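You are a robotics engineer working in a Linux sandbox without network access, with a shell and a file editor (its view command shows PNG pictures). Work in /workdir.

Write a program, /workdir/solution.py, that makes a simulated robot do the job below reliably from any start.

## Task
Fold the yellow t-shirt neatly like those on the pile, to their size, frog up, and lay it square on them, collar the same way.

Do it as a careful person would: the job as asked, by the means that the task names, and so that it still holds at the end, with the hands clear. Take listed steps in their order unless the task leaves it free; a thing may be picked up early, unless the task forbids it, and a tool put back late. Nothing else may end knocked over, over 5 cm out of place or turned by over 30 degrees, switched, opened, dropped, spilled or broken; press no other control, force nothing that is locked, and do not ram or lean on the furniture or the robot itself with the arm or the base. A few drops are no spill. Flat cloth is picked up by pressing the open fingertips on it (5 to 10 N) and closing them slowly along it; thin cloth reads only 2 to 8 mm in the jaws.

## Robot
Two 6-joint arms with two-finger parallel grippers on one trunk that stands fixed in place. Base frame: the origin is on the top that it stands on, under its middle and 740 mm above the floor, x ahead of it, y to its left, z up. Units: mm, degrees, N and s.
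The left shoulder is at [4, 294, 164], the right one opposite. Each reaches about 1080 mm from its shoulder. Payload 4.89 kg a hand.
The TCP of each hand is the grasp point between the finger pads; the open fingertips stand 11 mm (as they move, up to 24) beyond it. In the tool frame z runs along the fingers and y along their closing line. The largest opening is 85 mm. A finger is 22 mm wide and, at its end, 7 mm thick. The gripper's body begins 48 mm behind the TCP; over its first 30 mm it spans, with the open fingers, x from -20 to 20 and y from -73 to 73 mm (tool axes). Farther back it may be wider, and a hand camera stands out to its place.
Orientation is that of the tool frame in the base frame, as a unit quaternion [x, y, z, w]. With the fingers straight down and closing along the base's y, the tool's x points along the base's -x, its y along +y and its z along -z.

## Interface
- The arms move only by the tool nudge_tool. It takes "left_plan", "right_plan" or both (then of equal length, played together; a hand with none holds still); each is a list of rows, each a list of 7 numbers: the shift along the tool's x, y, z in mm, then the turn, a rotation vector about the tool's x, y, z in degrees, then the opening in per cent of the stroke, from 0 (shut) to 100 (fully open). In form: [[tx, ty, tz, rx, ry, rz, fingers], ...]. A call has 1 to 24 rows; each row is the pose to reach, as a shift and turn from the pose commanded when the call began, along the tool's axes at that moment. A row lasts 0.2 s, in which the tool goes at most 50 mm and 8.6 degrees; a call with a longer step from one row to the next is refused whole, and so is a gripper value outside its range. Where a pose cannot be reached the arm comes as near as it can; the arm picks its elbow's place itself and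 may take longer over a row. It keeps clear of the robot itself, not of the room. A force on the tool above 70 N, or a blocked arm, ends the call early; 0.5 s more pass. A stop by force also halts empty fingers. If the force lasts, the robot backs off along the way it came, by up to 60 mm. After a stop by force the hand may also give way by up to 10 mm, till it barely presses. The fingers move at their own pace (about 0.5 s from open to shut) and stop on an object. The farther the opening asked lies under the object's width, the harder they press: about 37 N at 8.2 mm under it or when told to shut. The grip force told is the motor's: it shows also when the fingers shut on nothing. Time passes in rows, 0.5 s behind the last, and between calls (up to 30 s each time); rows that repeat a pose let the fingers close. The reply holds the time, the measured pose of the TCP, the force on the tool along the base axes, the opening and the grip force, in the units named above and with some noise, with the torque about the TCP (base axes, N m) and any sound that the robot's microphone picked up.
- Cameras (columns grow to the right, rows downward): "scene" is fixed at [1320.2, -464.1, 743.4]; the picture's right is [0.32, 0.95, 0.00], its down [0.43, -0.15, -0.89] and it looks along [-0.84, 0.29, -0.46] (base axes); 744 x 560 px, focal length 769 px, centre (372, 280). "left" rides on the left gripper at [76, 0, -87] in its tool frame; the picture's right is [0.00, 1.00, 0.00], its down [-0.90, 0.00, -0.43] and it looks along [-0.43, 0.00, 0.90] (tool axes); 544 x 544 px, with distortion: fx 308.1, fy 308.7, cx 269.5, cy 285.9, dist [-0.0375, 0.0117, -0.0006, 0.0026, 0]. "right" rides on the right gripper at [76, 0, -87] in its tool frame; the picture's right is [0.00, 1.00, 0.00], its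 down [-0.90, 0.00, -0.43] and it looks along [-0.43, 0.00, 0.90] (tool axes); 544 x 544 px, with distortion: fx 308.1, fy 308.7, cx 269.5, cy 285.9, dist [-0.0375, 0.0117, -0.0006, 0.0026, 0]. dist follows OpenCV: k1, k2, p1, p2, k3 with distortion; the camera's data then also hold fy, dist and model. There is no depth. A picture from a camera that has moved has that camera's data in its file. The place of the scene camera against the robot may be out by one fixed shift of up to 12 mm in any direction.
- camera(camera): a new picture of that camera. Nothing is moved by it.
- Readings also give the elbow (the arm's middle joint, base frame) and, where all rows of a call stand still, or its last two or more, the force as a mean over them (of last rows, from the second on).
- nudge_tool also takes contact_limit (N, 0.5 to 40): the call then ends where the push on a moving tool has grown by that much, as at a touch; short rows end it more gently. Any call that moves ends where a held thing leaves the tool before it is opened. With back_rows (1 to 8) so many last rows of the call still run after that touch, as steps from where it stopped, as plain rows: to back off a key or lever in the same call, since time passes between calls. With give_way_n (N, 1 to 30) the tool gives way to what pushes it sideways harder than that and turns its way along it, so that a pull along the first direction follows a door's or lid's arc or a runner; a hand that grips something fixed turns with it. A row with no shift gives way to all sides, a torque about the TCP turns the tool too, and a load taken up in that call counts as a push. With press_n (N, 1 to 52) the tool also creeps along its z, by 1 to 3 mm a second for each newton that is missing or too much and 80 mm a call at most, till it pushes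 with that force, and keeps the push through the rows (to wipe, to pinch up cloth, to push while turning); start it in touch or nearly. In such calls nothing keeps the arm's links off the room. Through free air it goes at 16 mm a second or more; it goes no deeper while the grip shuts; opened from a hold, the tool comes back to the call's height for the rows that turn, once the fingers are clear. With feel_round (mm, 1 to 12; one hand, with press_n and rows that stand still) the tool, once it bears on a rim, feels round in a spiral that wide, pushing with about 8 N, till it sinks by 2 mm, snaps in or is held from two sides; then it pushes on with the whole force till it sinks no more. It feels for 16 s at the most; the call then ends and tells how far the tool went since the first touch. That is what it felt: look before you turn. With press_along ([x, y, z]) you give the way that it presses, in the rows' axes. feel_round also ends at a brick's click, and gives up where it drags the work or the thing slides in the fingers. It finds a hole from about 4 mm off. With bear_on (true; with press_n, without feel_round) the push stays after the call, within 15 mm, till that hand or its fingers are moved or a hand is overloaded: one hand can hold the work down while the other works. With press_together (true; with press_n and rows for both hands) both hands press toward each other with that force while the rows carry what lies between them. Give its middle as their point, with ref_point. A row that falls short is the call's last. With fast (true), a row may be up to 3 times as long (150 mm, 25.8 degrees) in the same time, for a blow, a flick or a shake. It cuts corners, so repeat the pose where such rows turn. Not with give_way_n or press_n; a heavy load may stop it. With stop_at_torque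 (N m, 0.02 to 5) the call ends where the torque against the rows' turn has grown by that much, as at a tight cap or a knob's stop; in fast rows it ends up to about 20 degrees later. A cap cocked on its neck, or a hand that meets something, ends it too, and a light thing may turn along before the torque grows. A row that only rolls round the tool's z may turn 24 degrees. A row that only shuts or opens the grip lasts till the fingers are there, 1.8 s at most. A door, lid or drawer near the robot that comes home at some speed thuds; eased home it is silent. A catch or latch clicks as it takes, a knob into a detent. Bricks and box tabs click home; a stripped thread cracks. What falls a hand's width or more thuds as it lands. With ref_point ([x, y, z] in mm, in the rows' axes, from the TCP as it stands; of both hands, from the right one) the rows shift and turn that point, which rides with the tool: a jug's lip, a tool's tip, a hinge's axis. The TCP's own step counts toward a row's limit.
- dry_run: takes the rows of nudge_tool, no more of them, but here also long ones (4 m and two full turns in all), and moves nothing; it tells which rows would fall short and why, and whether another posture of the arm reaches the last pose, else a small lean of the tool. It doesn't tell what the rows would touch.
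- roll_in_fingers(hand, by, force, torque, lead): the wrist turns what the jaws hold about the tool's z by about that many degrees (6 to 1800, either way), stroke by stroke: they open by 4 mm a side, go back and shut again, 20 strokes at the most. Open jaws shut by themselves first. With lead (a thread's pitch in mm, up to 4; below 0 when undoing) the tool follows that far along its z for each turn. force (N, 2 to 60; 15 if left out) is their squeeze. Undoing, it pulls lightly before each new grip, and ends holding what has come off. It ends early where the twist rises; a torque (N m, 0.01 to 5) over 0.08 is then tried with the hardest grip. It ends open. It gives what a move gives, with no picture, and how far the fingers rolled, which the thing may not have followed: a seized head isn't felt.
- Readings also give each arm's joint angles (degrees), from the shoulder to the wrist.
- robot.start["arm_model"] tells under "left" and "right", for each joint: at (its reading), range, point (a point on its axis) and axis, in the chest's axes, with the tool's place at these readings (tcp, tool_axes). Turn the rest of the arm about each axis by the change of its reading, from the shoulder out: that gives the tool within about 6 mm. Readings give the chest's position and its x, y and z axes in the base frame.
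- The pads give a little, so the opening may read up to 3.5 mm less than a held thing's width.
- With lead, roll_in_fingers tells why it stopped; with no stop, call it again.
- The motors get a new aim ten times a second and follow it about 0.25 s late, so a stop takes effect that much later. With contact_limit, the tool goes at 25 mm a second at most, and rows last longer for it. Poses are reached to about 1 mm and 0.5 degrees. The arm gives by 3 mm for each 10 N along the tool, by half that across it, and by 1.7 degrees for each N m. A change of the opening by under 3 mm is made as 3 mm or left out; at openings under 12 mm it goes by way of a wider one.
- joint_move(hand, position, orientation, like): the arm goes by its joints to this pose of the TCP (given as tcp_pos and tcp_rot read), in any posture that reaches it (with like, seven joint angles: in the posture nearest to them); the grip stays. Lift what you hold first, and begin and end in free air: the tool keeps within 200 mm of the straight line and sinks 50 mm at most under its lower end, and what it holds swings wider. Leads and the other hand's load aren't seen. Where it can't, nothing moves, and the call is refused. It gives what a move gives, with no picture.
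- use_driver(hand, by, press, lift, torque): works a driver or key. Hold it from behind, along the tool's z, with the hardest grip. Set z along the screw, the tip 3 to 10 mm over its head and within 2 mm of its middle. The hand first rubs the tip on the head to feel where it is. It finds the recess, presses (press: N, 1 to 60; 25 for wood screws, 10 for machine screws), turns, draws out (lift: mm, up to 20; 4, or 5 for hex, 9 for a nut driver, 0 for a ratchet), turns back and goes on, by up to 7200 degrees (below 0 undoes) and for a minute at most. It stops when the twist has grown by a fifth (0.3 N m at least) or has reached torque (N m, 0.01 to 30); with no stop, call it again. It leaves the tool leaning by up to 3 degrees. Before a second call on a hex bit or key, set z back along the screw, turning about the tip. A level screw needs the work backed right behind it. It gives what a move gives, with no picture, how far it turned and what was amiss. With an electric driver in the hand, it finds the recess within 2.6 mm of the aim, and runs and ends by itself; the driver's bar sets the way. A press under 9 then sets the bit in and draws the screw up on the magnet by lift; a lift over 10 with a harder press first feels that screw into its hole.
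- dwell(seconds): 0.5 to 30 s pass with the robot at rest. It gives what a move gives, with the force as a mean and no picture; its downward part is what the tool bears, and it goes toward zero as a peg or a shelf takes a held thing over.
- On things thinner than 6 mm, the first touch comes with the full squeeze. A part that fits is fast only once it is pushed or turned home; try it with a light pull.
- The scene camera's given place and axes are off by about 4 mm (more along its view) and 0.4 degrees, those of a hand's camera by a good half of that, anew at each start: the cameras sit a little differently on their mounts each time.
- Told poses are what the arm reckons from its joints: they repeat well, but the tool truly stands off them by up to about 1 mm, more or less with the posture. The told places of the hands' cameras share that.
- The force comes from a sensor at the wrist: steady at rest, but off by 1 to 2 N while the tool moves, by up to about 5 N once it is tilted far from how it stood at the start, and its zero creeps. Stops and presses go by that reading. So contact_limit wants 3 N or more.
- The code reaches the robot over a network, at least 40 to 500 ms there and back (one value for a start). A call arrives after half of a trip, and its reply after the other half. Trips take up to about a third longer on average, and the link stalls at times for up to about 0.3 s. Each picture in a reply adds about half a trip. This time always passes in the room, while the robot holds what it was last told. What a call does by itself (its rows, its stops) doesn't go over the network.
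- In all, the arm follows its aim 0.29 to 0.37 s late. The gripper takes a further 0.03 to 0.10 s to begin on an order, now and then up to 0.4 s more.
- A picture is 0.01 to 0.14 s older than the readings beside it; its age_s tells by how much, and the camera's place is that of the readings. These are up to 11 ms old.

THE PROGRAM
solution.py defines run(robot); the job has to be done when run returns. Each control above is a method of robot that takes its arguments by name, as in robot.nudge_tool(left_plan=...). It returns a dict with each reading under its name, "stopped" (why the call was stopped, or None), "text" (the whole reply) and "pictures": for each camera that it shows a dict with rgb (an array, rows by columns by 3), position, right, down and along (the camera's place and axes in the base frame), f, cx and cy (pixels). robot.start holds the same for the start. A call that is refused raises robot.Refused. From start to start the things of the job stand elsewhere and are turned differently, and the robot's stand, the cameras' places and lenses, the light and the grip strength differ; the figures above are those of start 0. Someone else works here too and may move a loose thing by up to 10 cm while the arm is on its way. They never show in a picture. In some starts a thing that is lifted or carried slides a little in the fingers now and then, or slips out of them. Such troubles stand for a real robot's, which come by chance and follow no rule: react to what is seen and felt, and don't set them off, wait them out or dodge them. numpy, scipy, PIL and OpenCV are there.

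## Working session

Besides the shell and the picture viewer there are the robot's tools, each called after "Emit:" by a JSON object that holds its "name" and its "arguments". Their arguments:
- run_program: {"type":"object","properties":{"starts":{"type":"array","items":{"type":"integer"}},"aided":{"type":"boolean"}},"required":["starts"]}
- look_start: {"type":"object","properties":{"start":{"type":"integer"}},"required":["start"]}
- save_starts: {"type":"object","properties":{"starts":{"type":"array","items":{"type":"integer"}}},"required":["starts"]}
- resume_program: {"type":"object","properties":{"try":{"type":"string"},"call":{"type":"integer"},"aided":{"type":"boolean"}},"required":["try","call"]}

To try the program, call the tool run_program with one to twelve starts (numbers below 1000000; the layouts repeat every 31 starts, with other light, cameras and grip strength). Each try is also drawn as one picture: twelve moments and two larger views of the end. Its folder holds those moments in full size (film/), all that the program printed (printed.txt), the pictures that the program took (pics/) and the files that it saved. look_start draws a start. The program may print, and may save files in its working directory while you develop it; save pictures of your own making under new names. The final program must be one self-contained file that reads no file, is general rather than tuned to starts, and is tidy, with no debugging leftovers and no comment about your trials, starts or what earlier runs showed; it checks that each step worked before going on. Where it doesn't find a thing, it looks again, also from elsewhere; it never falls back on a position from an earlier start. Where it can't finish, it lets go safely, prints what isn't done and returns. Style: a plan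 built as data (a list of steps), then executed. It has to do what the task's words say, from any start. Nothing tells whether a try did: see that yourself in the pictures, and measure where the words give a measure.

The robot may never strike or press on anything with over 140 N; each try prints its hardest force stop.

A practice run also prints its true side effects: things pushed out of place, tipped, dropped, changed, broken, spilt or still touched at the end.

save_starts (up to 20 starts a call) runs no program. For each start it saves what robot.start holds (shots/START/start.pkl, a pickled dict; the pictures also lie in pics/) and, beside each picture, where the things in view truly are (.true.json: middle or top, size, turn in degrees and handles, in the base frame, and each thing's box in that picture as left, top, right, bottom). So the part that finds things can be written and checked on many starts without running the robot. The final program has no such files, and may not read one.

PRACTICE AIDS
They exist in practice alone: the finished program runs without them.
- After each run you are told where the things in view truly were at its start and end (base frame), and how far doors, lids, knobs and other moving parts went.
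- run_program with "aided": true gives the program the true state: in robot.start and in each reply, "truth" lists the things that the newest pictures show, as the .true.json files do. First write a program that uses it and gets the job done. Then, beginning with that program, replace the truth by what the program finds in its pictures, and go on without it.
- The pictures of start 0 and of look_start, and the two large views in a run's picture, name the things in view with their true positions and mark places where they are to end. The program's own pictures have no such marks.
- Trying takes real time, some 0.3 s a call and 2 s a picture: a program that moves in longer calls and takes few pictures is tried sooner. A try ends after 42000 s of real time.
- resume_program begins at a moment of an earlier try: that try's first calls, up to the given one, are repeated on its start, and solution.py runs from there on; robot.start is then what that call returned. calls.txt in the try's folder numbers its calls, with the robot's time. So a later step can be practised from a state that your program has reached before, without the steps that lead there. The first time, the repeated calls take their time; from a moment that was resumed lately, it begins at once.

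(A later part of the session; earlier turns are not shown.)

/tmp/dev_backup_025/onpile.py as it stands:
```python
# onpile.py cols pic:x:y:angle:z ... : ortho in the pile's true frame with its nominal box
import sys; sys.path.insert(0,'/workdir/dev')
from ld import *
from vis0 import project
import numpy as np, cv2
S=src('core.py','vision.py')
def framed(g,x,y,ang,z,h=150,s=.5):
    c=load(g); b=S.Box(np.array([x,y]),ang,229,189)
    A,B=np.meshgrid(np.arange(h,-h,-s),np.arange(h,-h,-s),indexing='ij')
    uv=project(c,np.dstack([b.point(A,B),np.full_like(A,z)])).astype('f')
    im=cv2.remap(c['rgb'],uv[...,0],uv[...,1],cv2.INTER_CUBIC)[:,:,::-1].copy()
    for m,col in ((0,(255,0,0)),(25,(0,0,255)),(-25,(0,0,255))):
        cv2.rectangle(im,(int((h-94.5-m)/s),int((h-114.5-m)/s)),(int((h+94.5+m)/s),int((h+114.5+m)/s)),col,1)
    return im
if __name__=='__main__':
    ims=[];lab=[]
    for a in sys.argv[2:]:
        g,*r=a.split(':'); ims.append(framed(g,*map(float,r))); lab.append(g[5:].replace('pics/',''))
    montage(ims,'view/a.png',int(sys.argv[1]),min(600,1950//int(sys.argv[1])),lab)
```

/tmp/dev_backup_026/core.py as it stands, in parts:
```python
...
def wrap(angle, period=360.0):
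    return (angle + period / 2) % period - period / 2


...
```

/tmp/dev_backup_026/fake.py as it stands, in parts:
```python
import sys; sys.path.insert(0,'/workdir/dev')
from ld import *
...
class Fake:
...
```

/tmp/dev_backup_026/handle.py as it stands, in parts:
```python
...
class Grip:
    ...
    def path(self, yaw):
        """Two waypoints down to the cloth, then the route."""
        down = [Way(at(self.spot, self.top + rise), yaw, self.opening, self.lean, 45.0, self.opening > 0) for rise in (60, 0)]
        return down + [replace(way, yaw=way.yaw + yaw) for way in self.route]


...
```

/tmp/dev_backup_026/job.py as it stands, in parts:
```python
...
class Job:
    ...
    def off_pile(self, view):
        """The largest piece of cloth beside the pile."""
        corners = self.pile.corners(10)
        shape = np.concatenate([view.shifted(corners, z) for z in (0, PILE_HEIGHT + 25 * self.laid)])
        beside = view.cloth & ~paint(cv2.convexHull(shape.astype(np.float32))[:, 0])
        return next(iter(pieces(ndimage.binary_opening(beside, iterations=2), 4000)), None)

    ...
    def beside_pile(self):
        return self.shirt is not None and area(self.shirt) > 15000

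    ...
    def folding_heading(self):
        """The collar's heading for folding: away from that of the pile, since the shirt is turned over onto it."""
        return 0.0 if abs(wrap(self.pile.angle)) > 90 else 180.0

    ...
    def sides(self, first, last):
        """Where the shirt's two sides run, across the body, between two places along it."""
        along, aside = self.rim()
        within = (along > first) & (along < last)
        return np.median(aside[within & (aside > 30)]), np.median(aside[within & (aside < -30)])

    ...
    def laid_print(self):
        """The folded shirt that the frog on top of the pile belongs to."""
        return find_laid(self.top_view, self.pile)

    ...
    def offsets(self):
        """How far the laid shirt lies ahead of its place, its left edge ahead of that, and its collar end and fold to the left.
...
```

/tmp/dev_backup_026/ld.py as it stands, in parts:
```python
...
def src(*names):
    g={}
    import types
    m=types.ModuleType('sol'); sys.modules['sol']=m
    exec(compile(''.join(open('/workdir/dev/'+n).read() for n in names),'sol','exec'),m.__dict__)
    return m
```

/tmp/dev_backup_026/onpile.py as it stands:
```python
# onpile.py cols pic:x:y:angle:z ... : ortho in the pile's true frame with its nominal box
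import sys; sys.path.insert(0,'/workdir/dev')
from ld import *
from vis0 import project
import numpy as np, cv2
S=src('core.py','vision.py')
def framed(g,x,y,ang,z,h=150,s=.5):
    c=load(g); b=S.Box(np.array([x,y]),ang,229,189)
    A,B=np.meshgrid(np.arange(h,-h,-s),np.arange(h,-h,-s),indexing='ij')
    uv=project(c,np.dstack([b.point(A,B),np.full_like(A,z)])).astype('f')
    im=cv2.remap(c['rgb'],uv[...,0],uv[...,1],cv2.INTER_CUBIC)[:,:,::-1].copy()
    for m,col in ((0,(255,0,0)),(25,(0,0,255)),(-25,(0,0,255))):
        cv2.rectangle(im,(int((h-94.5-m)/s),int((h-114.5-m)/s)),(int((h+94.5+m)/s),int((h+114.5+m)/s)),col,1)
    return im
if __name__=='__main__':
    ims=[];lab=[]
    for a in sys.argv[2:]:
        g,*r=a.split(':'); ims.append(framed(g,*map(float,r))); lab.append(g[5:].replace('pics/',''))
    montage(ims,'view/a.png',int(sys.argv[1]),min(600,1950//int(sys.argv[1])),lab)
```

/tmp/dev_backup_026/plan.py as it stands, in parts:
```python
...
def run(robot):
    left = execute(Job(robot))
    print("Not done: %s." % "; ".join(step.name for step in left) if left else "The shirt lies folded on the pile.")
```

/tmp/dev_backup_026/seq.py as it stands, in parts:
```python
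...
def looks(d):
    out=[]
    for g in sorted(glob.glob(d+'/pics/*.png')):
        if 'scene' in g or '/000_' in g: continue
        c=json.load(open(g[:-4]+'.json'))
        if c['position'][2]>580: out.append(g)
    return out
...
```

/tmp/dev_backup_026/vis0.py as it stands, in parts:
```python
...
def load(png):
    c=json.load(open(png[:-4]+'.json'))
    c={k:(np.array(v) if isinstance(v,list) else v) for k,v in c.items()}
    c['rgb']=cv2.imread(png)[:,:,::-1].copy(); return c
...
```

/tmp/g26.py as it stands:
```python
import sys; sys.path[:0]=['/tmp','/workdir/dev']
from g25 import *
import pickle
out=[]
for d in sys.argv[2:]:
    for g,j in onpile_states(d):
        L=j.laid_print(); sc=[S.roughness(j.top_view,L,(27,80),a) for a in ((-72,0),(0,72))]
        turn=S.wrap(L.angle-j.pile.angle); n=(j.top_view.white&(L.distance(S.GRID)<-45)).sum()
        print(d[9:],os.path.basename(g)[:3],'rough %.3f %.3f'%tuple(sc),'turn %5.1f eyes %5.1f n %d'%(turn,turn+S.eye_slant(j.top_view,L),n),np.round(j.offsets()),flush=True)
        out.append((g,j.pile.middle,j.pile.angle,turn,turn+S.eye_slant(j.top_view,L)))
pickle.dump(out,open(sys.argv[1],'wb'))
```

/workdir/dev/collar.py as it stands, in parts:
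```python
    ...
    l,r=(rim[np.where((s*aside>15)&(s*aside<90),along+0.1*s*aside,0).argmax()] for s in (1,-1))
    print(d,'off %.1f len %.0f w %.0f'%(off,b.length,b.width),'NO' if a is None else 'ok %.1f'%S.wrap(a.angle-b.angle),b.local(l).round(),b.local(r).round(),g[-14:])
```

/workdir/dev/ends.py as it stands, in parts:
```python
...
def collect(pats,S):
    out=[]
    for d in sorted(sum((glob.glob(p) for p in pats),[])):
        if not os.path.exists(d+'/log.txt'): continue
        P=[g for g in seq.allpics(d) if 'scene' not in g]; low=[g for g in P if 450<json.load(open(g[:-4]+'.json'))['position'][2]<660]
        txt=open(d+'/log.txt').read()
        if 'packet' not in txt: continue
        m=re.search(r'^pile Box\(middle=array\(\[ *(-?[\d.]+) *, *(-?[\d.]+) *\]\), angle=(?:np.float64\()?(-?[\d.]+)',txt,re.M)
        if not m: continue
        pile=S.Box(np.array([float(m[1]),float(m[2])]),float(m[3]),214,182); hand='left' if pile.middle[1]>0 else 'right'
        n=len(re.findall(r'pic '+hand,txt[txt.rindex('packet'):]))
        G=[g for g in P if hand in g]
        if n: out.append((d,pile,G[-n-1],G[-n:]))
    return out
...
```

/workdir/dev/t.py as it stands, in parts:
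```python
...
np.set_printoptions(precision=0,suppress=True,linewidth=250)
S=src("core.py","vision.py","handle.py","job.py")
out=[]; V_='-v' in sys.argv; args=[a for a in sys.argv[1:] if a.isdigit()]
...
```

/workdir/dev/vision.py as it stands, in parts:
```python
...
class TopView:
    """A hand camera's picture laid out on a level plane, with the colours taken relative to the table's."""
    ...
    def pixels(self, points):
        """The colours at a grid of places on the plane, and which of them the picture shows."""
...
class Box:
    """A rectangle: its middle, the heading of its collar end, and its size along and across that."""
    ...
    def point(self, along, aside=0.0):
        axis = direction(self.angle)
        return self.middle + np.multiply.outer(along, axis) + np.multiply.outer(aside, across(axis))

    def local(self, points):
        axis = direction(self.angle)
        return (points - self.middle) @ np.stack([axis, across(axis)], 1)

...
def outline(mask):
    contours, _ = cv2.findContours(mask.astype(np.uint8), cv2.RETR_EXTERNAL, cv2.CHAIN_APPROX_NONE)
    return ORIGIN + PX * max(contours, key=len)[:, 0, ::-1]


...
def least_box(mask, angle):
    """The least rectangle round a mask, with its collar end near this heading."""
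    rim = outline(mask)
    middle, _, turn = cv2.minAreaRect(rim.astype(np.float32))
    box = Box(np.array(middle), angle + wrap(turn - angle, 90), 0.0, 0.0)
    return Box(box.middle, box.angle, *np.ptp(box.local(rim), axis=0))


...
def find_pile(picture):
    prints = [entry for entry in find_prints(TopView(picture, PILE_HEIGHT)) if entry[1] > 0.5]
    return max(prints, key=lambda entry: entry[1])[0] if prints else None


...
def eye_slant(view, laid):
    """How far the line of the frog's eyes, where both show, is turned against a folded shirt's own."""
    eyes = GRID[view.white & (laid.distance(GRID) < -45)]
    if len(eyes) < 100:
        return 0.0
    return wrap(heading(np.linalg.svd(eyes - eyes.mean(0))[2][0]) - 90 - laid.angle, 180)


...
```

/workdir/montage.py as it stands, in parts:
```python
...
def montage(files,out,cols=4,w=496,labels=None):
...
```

View /workdir/view/a.png

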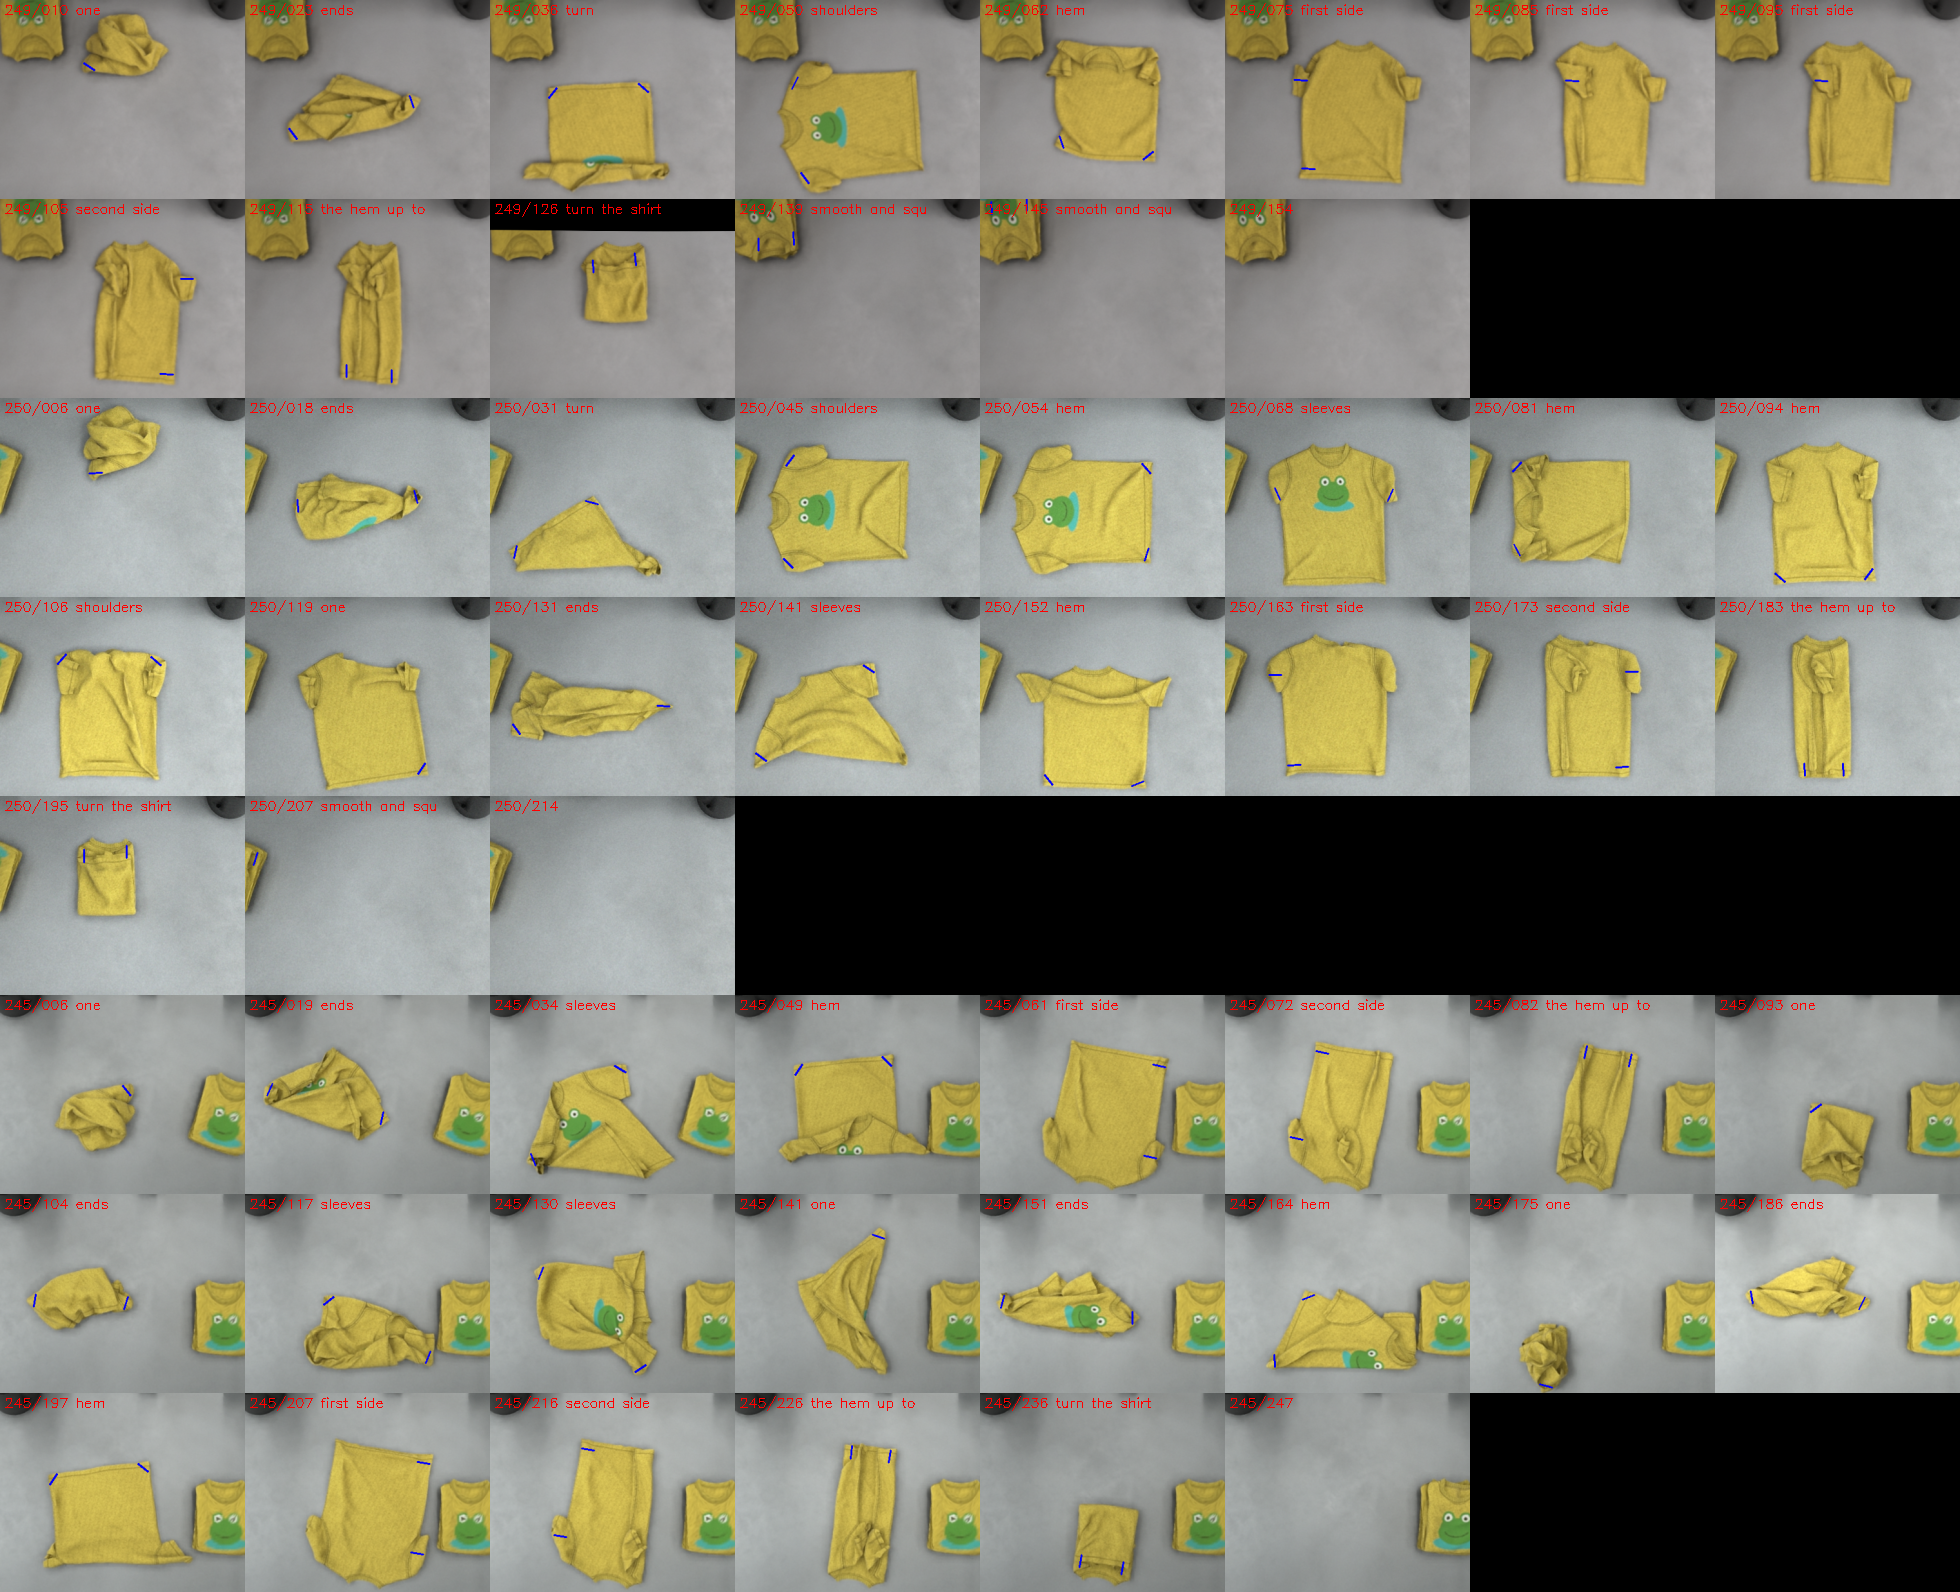

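```bash
cd /workdir; cat > /tmp/col.py <<'EOF'
import sys,re; sys.path[:0]=['/tmp','/workdir/dev']
from fake import *
import seq
np.set_printoptions(precision=0,suppress=True,linewidth=250)
S=src('core.py','vision.py','handle.py','job.py')
num=lambda s:[float(x) for x in re.findall(r'-?\d+\.?\d*(?:e-?\d+)?',s.replace('np.float64',''))]
T={228:-10,229:-1,230:-15,231:6,234:3,235:-4,236:-7,237:-9,238:-11,240:-9,241:-6,242:-12,244:-23,245:-3,246:6,248:-9,249:31,250:21,265:-1,232:-15,239:-17,247:-2,264:-10}
ims=[];lab=[]
for d in sorted(glob.glob('runs/02[456]_*')):
    s=int(d.split('start')[1]); j=S.Job(Fake(s%31))
    P=[g for g in sorted(glob.glob(d+'/pics/*.png')) if '/000_' not in g and 'scene' not in g]
    pile=None
    for g in P[:6]: pile=pile or S.find_pile(load(g))
    j.pile=pile; j.side=np.sign(pile.middle[1]); last=None
    for g in seq.looks(d)[::-1]:
        j.view=S.TopView(load(g),4.0); j.laid=True; j.shirt=j.off_pile(j.view)
        if j.beside_pile(): last=g; break
    j.laid=False; j.shirt=j.off_pile(j.view)
    pk=S.least_box(j.shirt,j.folding_heading())
    along,aside=pk.local(S.outline(j.shirt)).T
    j.body=pk; mid=np.mean(j.sides(along.min()+25,along.max()-45)); top=np.mean(j.sides(along.max()-90,along.max()-45))
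    aside=aside-mid
    tips=[np.where((sg*aside>15)&(sg*aside<90),along+0.1*sg*aside,-999).argmax() for sg in (1,-1)]
    w=np.clip(along-(along.max()-22),0,None)
    print(s,os.path.basename(last)[:3],'len %.0f w %.0f'%(pk.length,pk.width),'tips',aside[tips],along[tips]-along.max(),'collar %.0f'%aside[tips].mean(),'top %.0f'%(top-mid),'truth',T.get(s),flush=True)
    A,B=np.meshgrid(np.arange(150,-150,-1.),np.arange(130,-130,-1.),indexing='ij')
    im=np.clip(j.view.pixels(pk.point(A,B))[0],0,255).astype('uint8')[:,:,::-1].copy()
    for t in tips: cv2.circle(im,(int(130-aside[t]-mid),int(150-along[t])),3,(255,0,0),-1)
    ims.append(im); lab.append('%d c%.0f t%s'%(s,aside[tips].mean(),T.get(s)))
montage(ims,'view/a.png',9,216,lab)
EOF
python3 /tmp/col.py; grep -v '^ \|choice\|dwell' runs/026_start245/log.txt | sed 's/np.float64//g; s/\(\.[0-9]\)[0-9]*/\1/g' | cut -c1-160 | awk '/MOVE sleeves/{f++} f==1' | head -16; awk '/MOVE sleeves/{f++} f==1' runs/026_start245/log.txt | grep 'left tip' | head -9
```

```text
217 095 len 244 w 195 tips [ 68. -42.] [-2.  0.] collar 13 top -1 truth None
218 226 len 247 w 187 tips [ 47. -49.] [-4.  0.] collar -1 top -2 truth None
219 145 len 230 w 196 tips [ 42. -60.] [-0.  0.] collar -9 top 1 truth None
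220 082 len 241 w 190 tips [ 44. -64.] [-1. -0.] collar -10 top -2 truth None
221 095 len 250 w 195 tips [ 57. -49.] [-1.  0.] collar 4 top -3 truth None
222 221 len 249 w 188 tips [ 60. -36.] [-7.  0.] collar 12 top 2 truth None
223 215 len 236 w 198 tips [ 44. -64.] [ 0. -2.] collar -10 top 2 truth None
224 297 len 242 w 196 tips [ 29. -75.] [0. 0.] collar -23 top -8 truth None
225 329 len 256 w 187 tips [ 51. -52.] [-6. -0.] collar -0 top 1 truth None
226 234 len 249 w 200 tips [ 47. -52.] [ 0. -2.] collar -2 top -4 truth None
227 189 len 241 w 182 tips [ 53. -47.] [ 0. -2.] collar 3 top 3 truth None
243 182 len 247 w 208 tips [ 51. -50.] [-3.  0.] collar 1 top 1 truth None
228 218 len 244 w 188 tips [ 59. -47.] [ 0. -4.] collar 6 top 1 truth -10
229 151 len 247 w 187 tips [ 57. -43.] [ 0. -5.] collar 7 top 1 truth -1
230 092 len 247 w 186 tips [ 60. -51.] [-0. -0.] collar 5 top 2 truth -15
231 139 len 241 w 180 tips [ 50. -54.] [-3.  0.] collar -2 top 0 truth 6
232 215 len 240 w 194 tips [ 59. -42.] [ 0. -0.] collar 9 top 2 truth -15
233 355 len 258 w 192 tips [ 34. -64.] [ 0. -9.] collar -15 top -6 truth None
234 092 len 231 w 200 tips [ 49. -55.] [ 0. -2.] collar -3 top 1 truth 3
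235 100 len 248 w 190 tips [ 54. -50.] [ 0. -2.] collar 2 top 0 truth -4
236 082 len 245 w 175 tips [ 57. -50.] [-0. -1.] collar 4 top 1 truth -7
237 253 len 248 w 189 tips [ 53. -48.] [-1.  0.] collar 2 top 1 truth -9
238 106 len 246 w 193 tips [ 47. -61.] [-1. -0.] collar -7 top -1 truth -11
239 265 len 243 w 186 tips [ 58. -47.] [ 0. -5.] collar 6 top -0 truth -17
240 093 len 242 w 196 tips [ 67. -37.] [-2.  0.] collar 15 top 4 truth -9
241 200 len 231 w 185 tips [ 54. -48.] [-0. -1.] collar 3 top 1 truth -6
242 095 len 241 w 186 tips [ 53. -48.] [-0.  0.] collar 2 top 1 truth -12
244 094 len 241 w 191 tips [ 64. -44.] [-3.  0.] collar 10 top -1 truth -23
245 236 len 246 w 185 tips [ 42. -58.] [  0. -10.] collar -8 top -0 truth -3
246 104 len 244 w 204 tips [ 40. -64.] [ 0. -4.] collar -12 top -1 truth 6
247 206 len 236 w 208 tips [ 49. -52.] [ 0. -0.] collar -1 top 0 truth -2
248 095 len 252 w 186 tips [ 52. -56.] [-4.  0.] collar -2 top 2 truth -9
249 126 len 253 w 199 tips [ 28. -80.] [  0. -11.] collar -26 top 1 truth 31
250 195 len 238 w 180 tips [ 46. -62.] [ 0. -2.] collar -8 top 1 truth 21
264 278 len 237 w 200 tips [ 60. -46.] [-0. -6.] collar 7 top -1 truth -10
265 090 len 241 w 185 tips [ 49. -59.] [-0. -2.] collar -5 top 0 truth -1
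MOVE sleeves
place [440. -90.] -5.0
take {'left': (array([301.1, -55.8]), -33), 'right': (array([ 583. , -325.3]), -69)}
#29 t=46.7 (+3.3) real=0 rows=13  
#30 t=48.2 (+1.5) real=0 rows=4 {'press_n': 7.0} 
#31 t=49.7 (+1.5) real=0 rows=4  
#33 t=52.0 (+2.3) real=0 rows=8  
#34 t=54.3 (+2.3) real=0 rows=8  
#35 t=56.2 (+1.9) real=0 rows=6 {'contact_limit': 3.5} 
span 384.9 gained 41.0
#36 t=58.7 (+2.5) real=0 rows=9  
#37 t=61.0 (+2.3) real=0 rows=8  
#38 t=65.1 (+4.1) real=0 rows=17  
#39 pic left 
#40 pic right 
STEP spread the shirt face down
      left tip [301.1 -55.8   7. ] yaw -33 lean [-0. -0.] F [0.0, 0.0, 0.0] w 31.99995 gf 0.1
      left tip [302.8 -56.8   7. ] yaw -33 lean [-0. -0.] F [0.0, 0.0, 0.0] w 11.4002 gf 0.1
      left tip [301.1 -55.8   7. ] yaw -33 lean [-0. -0.] F [0.0, 0.0, 0.0] w 3.0 gf 0.1
      left tip [253.1  25.  257.9] yaw -52 lean [-0.  -5.5] F [0.0, 0.0, 0.0] w 3.0 gf 0.1
      left tip [185.4 125.5 367. ] yaw -83 lean [ 18. -27.] F [0.0, 0.0, 0.0] w 3.0 gf 0.1
      left tip [187.1 147.9 367. ] yaw -83 lean [ 18. -27.] F [0.0, 0.0, 0.0] w 3.0 gf 0.1
      left tip [441.7 123.7 104.3] yaw -83 lean [-0. -0.] F [0.0, 0.0, 0.0] w 3.0 gf 0.1
      left tip [570.5 112.4  80. ] yaw -83 lean [-0. -0.] F [0.0, 0.0, 0.0] w 25.9998 gf 0.1
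      left tip [491.3 270.  397.9] yaw -0 lean [12. -0.] F [0.0, 0.0, 0.0] w 85.0 gf 0.1
```

View /workdir/view/a.png

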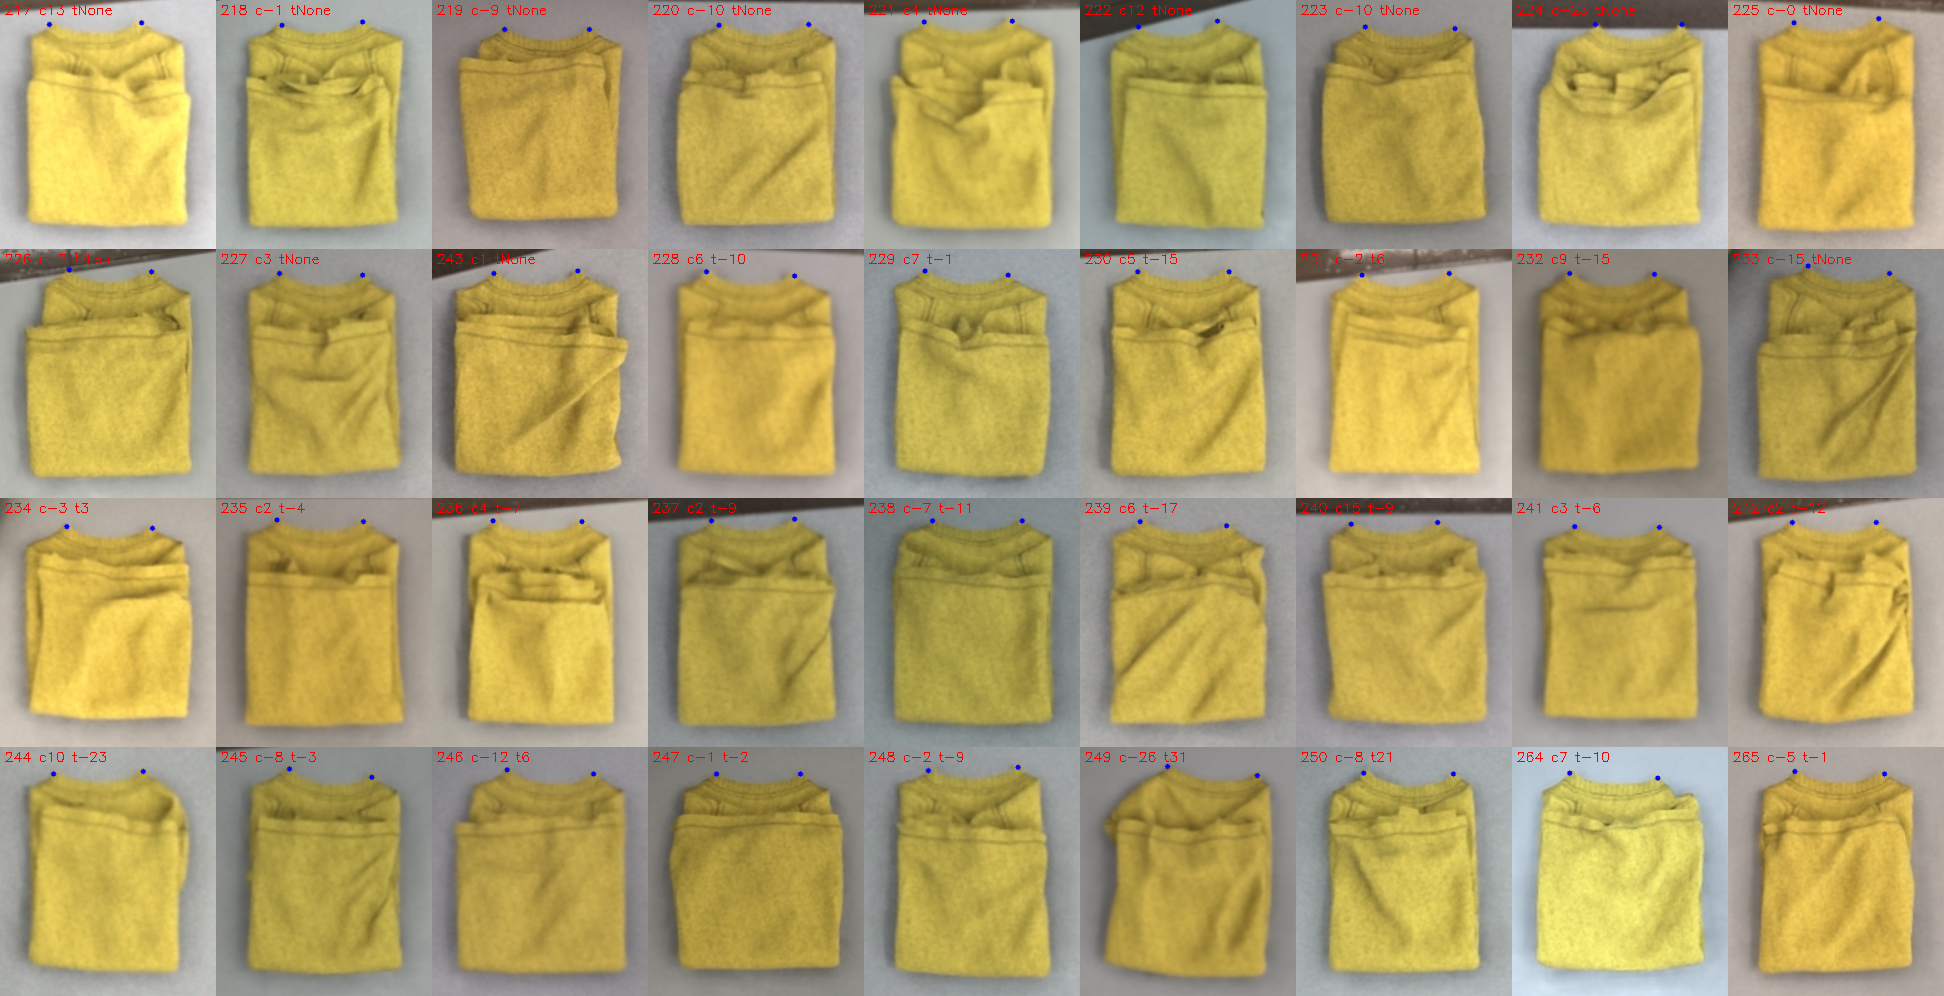

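```bash
cd /workdir; python3 /tmp/g26.py /tmp/s26a.pkl runs/026_start24[0-6] > /tmp/a.txt & python3 /tmp/g26.py /tmp/s26b.pkl runs/026_start24[7-9] runs/026_start2[56]* > /tmp/b.txt; wait; cat /tmp/a.txt /tmp/b.txt; python3 - <<'EOF'
import pickle,subprocess
L=pickle.load(open('/tmp/s26b.pkl','rb'))+pickle.load(open('/tmp/s26a.pkl','rb'))
A=[f'{g}:{m[0]}:{m[1]}:{a}:52' for g,m,a,*_ in L if any(k in g for k in('247','250','264','240','244'))]
subprocess.run(['python3','dev/onpile.py','6']+A)
EOF
cp view/a.png view/b.png; python3 dev/seq.py 10 runs/026_start247 runs/026_start264 runs/026_start241
```

```text
start240 105 rough 0.033 0.027 turn   3.6 eyes -11.0 n 181 [46. 17.  5. -1.]
start240 111 rough 0.038 0.032 turn   2.0 eyes  -5.8 n 178 [11.  9.  3. -6.]
start241 211 rough 0.035 0.036 turn  -1.2 eyes   0.9 n 139 [-12.  -1.  -4.  -4.]
start241 216 rough 0.029 0.035 turn  -1.9 eyes   0.0 n 164 [-5. -0. -5. -4.]
start242 107 rough 0.040 0.032 turn  -5.1 eyes -10.3 n 159 [24. 16. 11. 24.]
start242 113 rough 0.036 0.032 turn  -4.9 eyes  -1.7 n 173 [ 6.  3. -2.  6.]
start244 106 rough 0.056 0.040 turn  -0.4 eyes  -5.5 n 149 [-11.   9.   7.   6.]
start244 112 rough 0.036 0.036 turn  -6.5 eyes  -5.6 n 160 [-6.  9.  0.  5.]
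start245 246 rough 0.034 0.045 turn  -6.6 eyes  -0.4 n 151 [ 2.  1. -3.  3.]
start246 116 rough 0.043 0.036 turn   9.1 eyes   4.8 n 147 [-7. -8.  5. -8.]
start246 122 rough 0.039 0.036 turn   5.3 eyes   3.3 n 154 [-2. -5. -0. -9.]
start247 111 rough 0.038 0.038 turn  14.8 eyes  30.1 n 182 [ 85. -24.  41.  16.]
start247 218 rough 0.037 0.031 turn  -1.4 eyes  -7.1 n 121 [34. 11. -2.  2.]
start247 226 rough 0.034 0.037 turn   1.4 eyes  -1.9 n 128 [-3.  3.  3. -2.]
start248 108 rough 0.093 0.036 turn  -2.4 eyes   0.5 n 145 [-1. -1. -0. -1.]
start248 114 rough 0.052 0.037 turn  -1.4 eyes   5.5 n 150 [ 8. -9.  1. -1.]
start249 138 rough 0.043 0.032 turn  17.0 eyes   8.2 n 168 [ -0. -13.  17. -16.]
start249 144 rough 0.045 0.031 turn   9.7 eyes   4.4 n 173 [  9.  -7.  -3. -18.]
start249 153 rough 0.040 0.032 turn   4.2 eyes   3.7 n 168 [ 9. -6. -4. -9.]
start250 206 rough 0.036 0.042 turn   8.2 eyes   8.3 n 177 [ 10. -13.  11.  -6.]
start250 213 rough 0.033 0.036 turn   6.2 eyes   4.6 n 173 [ 3. -7. 11.  0.]
start264 116 rough 0.054 0.033 turn   5.9 eyes   1.4 n 148 [-22.  -2. -10. -30.]
start264 122 rough 0.037 0.035 turn   5.9 eyes   4.5 n 158 [-16.  -7.  -9. -30.]
start264 128 rough 0.036 0.035 turn   3.6 eyes   4.3 n 164 [ -7.  -7. -11. -29.]
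start264 134 rough 0.035 0.036 turn   3.1 eyes   3.9 n 158 [ -1.  -6.  -9. -26.]
start264 142 rough 0.034 0.040 turn  -3.5 eyes   1.2 n 167 [-0. -2. -4. -0.]
start264 289 rough 0.037 0.036 turn  -0.2 eyes  -9.7 n 112 [ 1. 15.  2. -1.]
start264 294 rough 0.037 0.037 turn  -0.6 eyes  -5.4 n 132 [ 0.  9.  1. -2.]
start265 103 rough 0.045 0.031 turn   2.6 eyes  -0.0 n 148 [ 2.  0. 11. 10.]
start265 109 rough 0.034 0.028 turn  -0.2 eyes  -1.7 n 156 [2. 3. 4. 9.]
```

View /workdir/view/b.png

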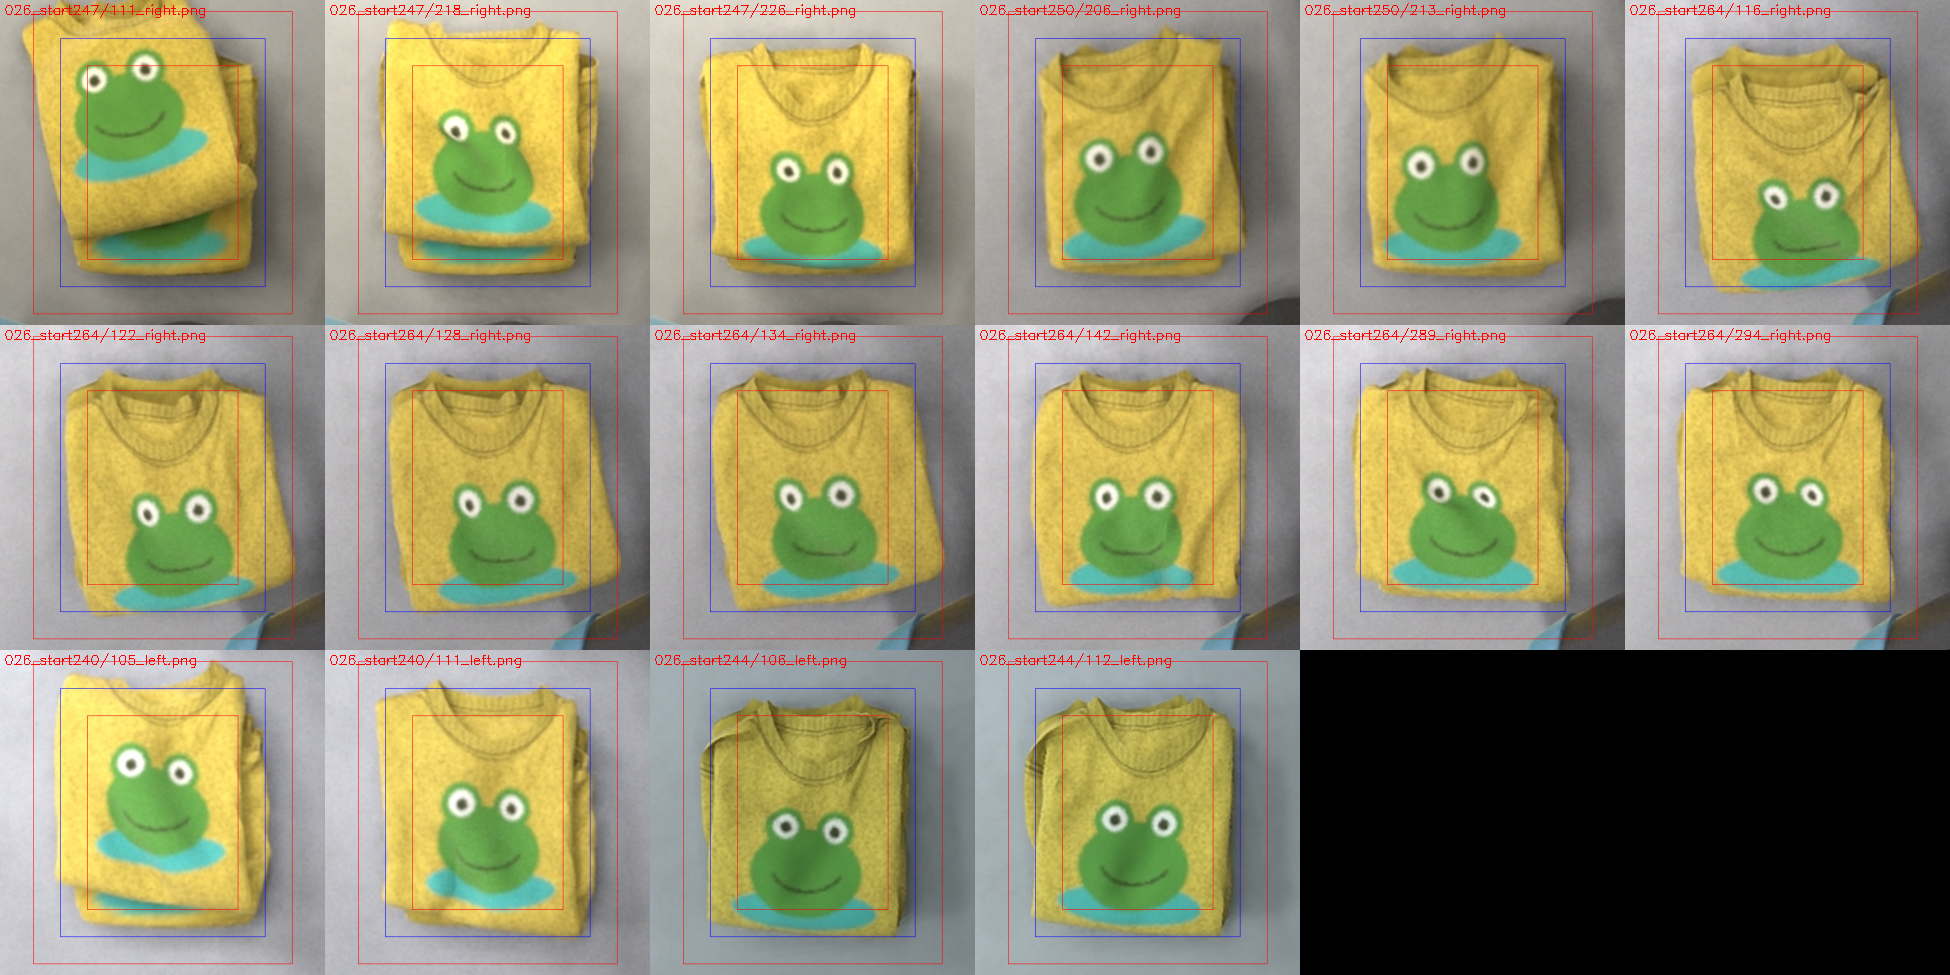

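View /workdir/view/a.png

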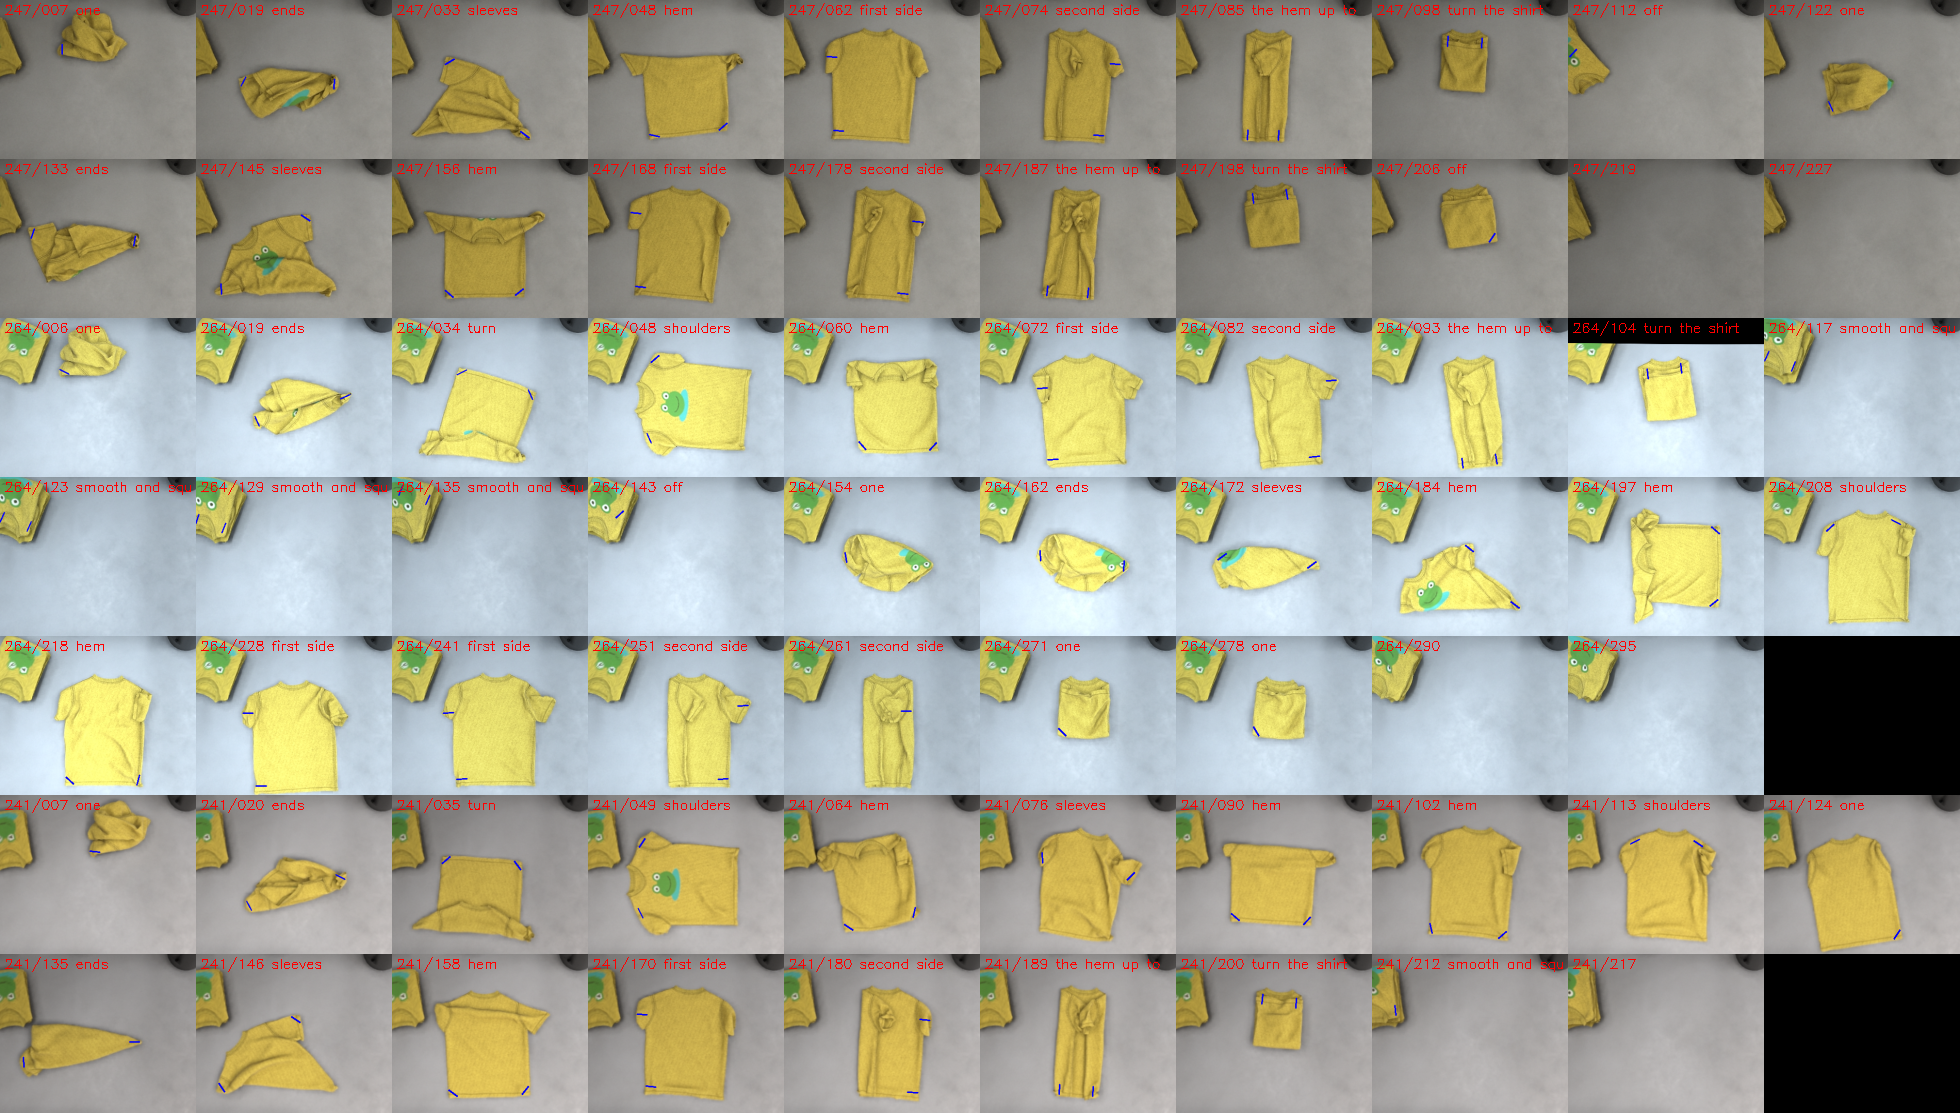

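```bash
cd /workdir; cat > /tmp/neck26.py <<'EOF'
import sys; sys.path[:0]=['/tmp','/workdir/dev']
from g25 import *
import re,pickle
E={}
for f in ('24','25','26'):
    t=open(f'/tmp/ends{f}.py').read(); E.update(eval(t[t.index('E={')+2:t.index('args=')]))
rows=[]
for s,(m,n,p) in E.items():
    if s==233: continue
    d=glob.glob(f'runs/02[456]_start{s}')[0]; far='left' if p[1]>0 else 'right'
    j=S.Job(Fake(s%31)); j.pile=S.Box(np.array(p[:2],float),p[2]+90,214,182)
    j.top_view=S.TopView(load(sorted(glob.glob(d+f'/pics/*_{far}.png'))[-1]),58)
    L=j.laid_print(); turn=S.wrap(L.angle-j.pile.angle); eyes=turn+S.eye_slant(j.top_view,L)
    frog=j.pile.local(L.point(-46,3))[1]; o=j.offsets()
    rows.append([s,j.pile.local(np.array(n[:2],float))[1],frog,turn,eyes,o[2],j.pile.local(L.point(100.))[1]])
R=np.array(rows); print(R[np.argsort(R[:,1])])
for cols in ([2],[2,3],[2,4],[2,3,4],[5],[6]):
    A=np.c_[R[:,cols],np.ones(len(R))]; c=np.linalg.lstsq(A,R[:,1],rcond=None)[0]; print(cols,c.round(2).tolist(),'sd %.1f'%(A@c-R[:,1]).std())
EOF
python3 /tmp/neck26.py
```

```text
[[244.  -18.9   4.3  -8.8  -7.9  -4.8 -20.9]
 [221.  -18.4  -5.4  -0.7   1.7 -10.  -10.2]
 [230.  -16.3  -0.3  -5.6  -1.6 -11.5 -17.4]
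 [232.  -14.7  12.7  -5.8  -3.1  -8.9  -5. ]
 [225.  -13.7  -5.   -3.1   0.2  -5.2 -15.9]
 [217.  -13.4  -9.2   3.1  -2.5  -3.2  -4.3]
 [238.  -12.7   3.6   0.  -11.   -4.5   0.6]
 [264.  -12.3  -5.5  -1.1  -5.9  -6.6 -11.3]
 [239.  -12.1 -11.3 -10.8  -4.9 -26.2 -41.6]
 [228.  -11.2  -6.   -0.6   5.1  -5.3 -10.6]
 [223.  -11.1  -1.2   0.2   0.6  -1.4  -3.8]
 [226.  -11.    5.3  -5.   -0.3  -5.4 -10.3]
 [222.  -10.9  -6.7  -0.7   1.3  -3.9 -11.5]
 [218.  -10.6   6.3   3.9  -0.1   0.5  13.3]
 [245.   -9.7   4.5  -7.4  -1.1 -13.6 -17.2]
 [240.   -9.4  -5.    0.5  -7.3  -6.4  -6.7]
 [248.   -9.2   3.5  -2.1   4.8  -1.6  -4.9]
 [242.   -8.2   0.3  -6.9  -3.7  -8.8 -20.1]
 [235.   -7.7   2.    0.5  -3.6   1.5   0.4]
 [237.   -7.4   8.6  -1.9   4.7   9.9   0.8]
 [241.   -7.3  -6.3  -2.5  -0.5 -10.7 -15.5]
 [243.   -6.3  -5.8   3.4   2.   -5.5  -0.2]
 [234.   -5.2  -7.    2.7   1.3 -12.4  -3. ]
 [229.   -4.    2.   -1.3   6.   -5.1  -4.4]
 [247.   -3.7  -3.8   0.8  -2.6  -5.   -4.7]
 [246.   -2.2  -2.6   4.2   2.2  -9.3   5. ]
 [236.   -2.    8.6  -3.    0.4  -1.5  -2.1]
 [265.   -0.5  15.5  -0.2  -1.7   2.4  11.9]
 [227.    0.4   2.    2.    3.   -2.4   4.1]
 [231.    7.3   7.7   1.9   1.5   4.2   9.6]
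 [224.    9.6  16.1  -3.1   1.3   2.6   5.2]
 [220.    9.9  14.    1.3   2.3  10.8  14.4]
 [219.   15.6   0.1   5.7   3.7  -0.4  11.5]
 [249.   19.    4.5   5.6   5.1  -7.   15.9]
 [250.   19.9  11.1   7.4   5.8  10.9  26.8]]
[2] [0.63, -6.31] sd 8.8
[2, 3] [0.61, 1.4, -5.19] sd 6.6
[2, 4] [0.52, 1.14, -6.0] sd 7.6
[2, 3, 4] [0.56, 1.14, 0.61, -5.23] sd 6.3
[5] [0.7, -2.51] sd 8.6
[6] [0.57, -3.38] sd 6.6
```

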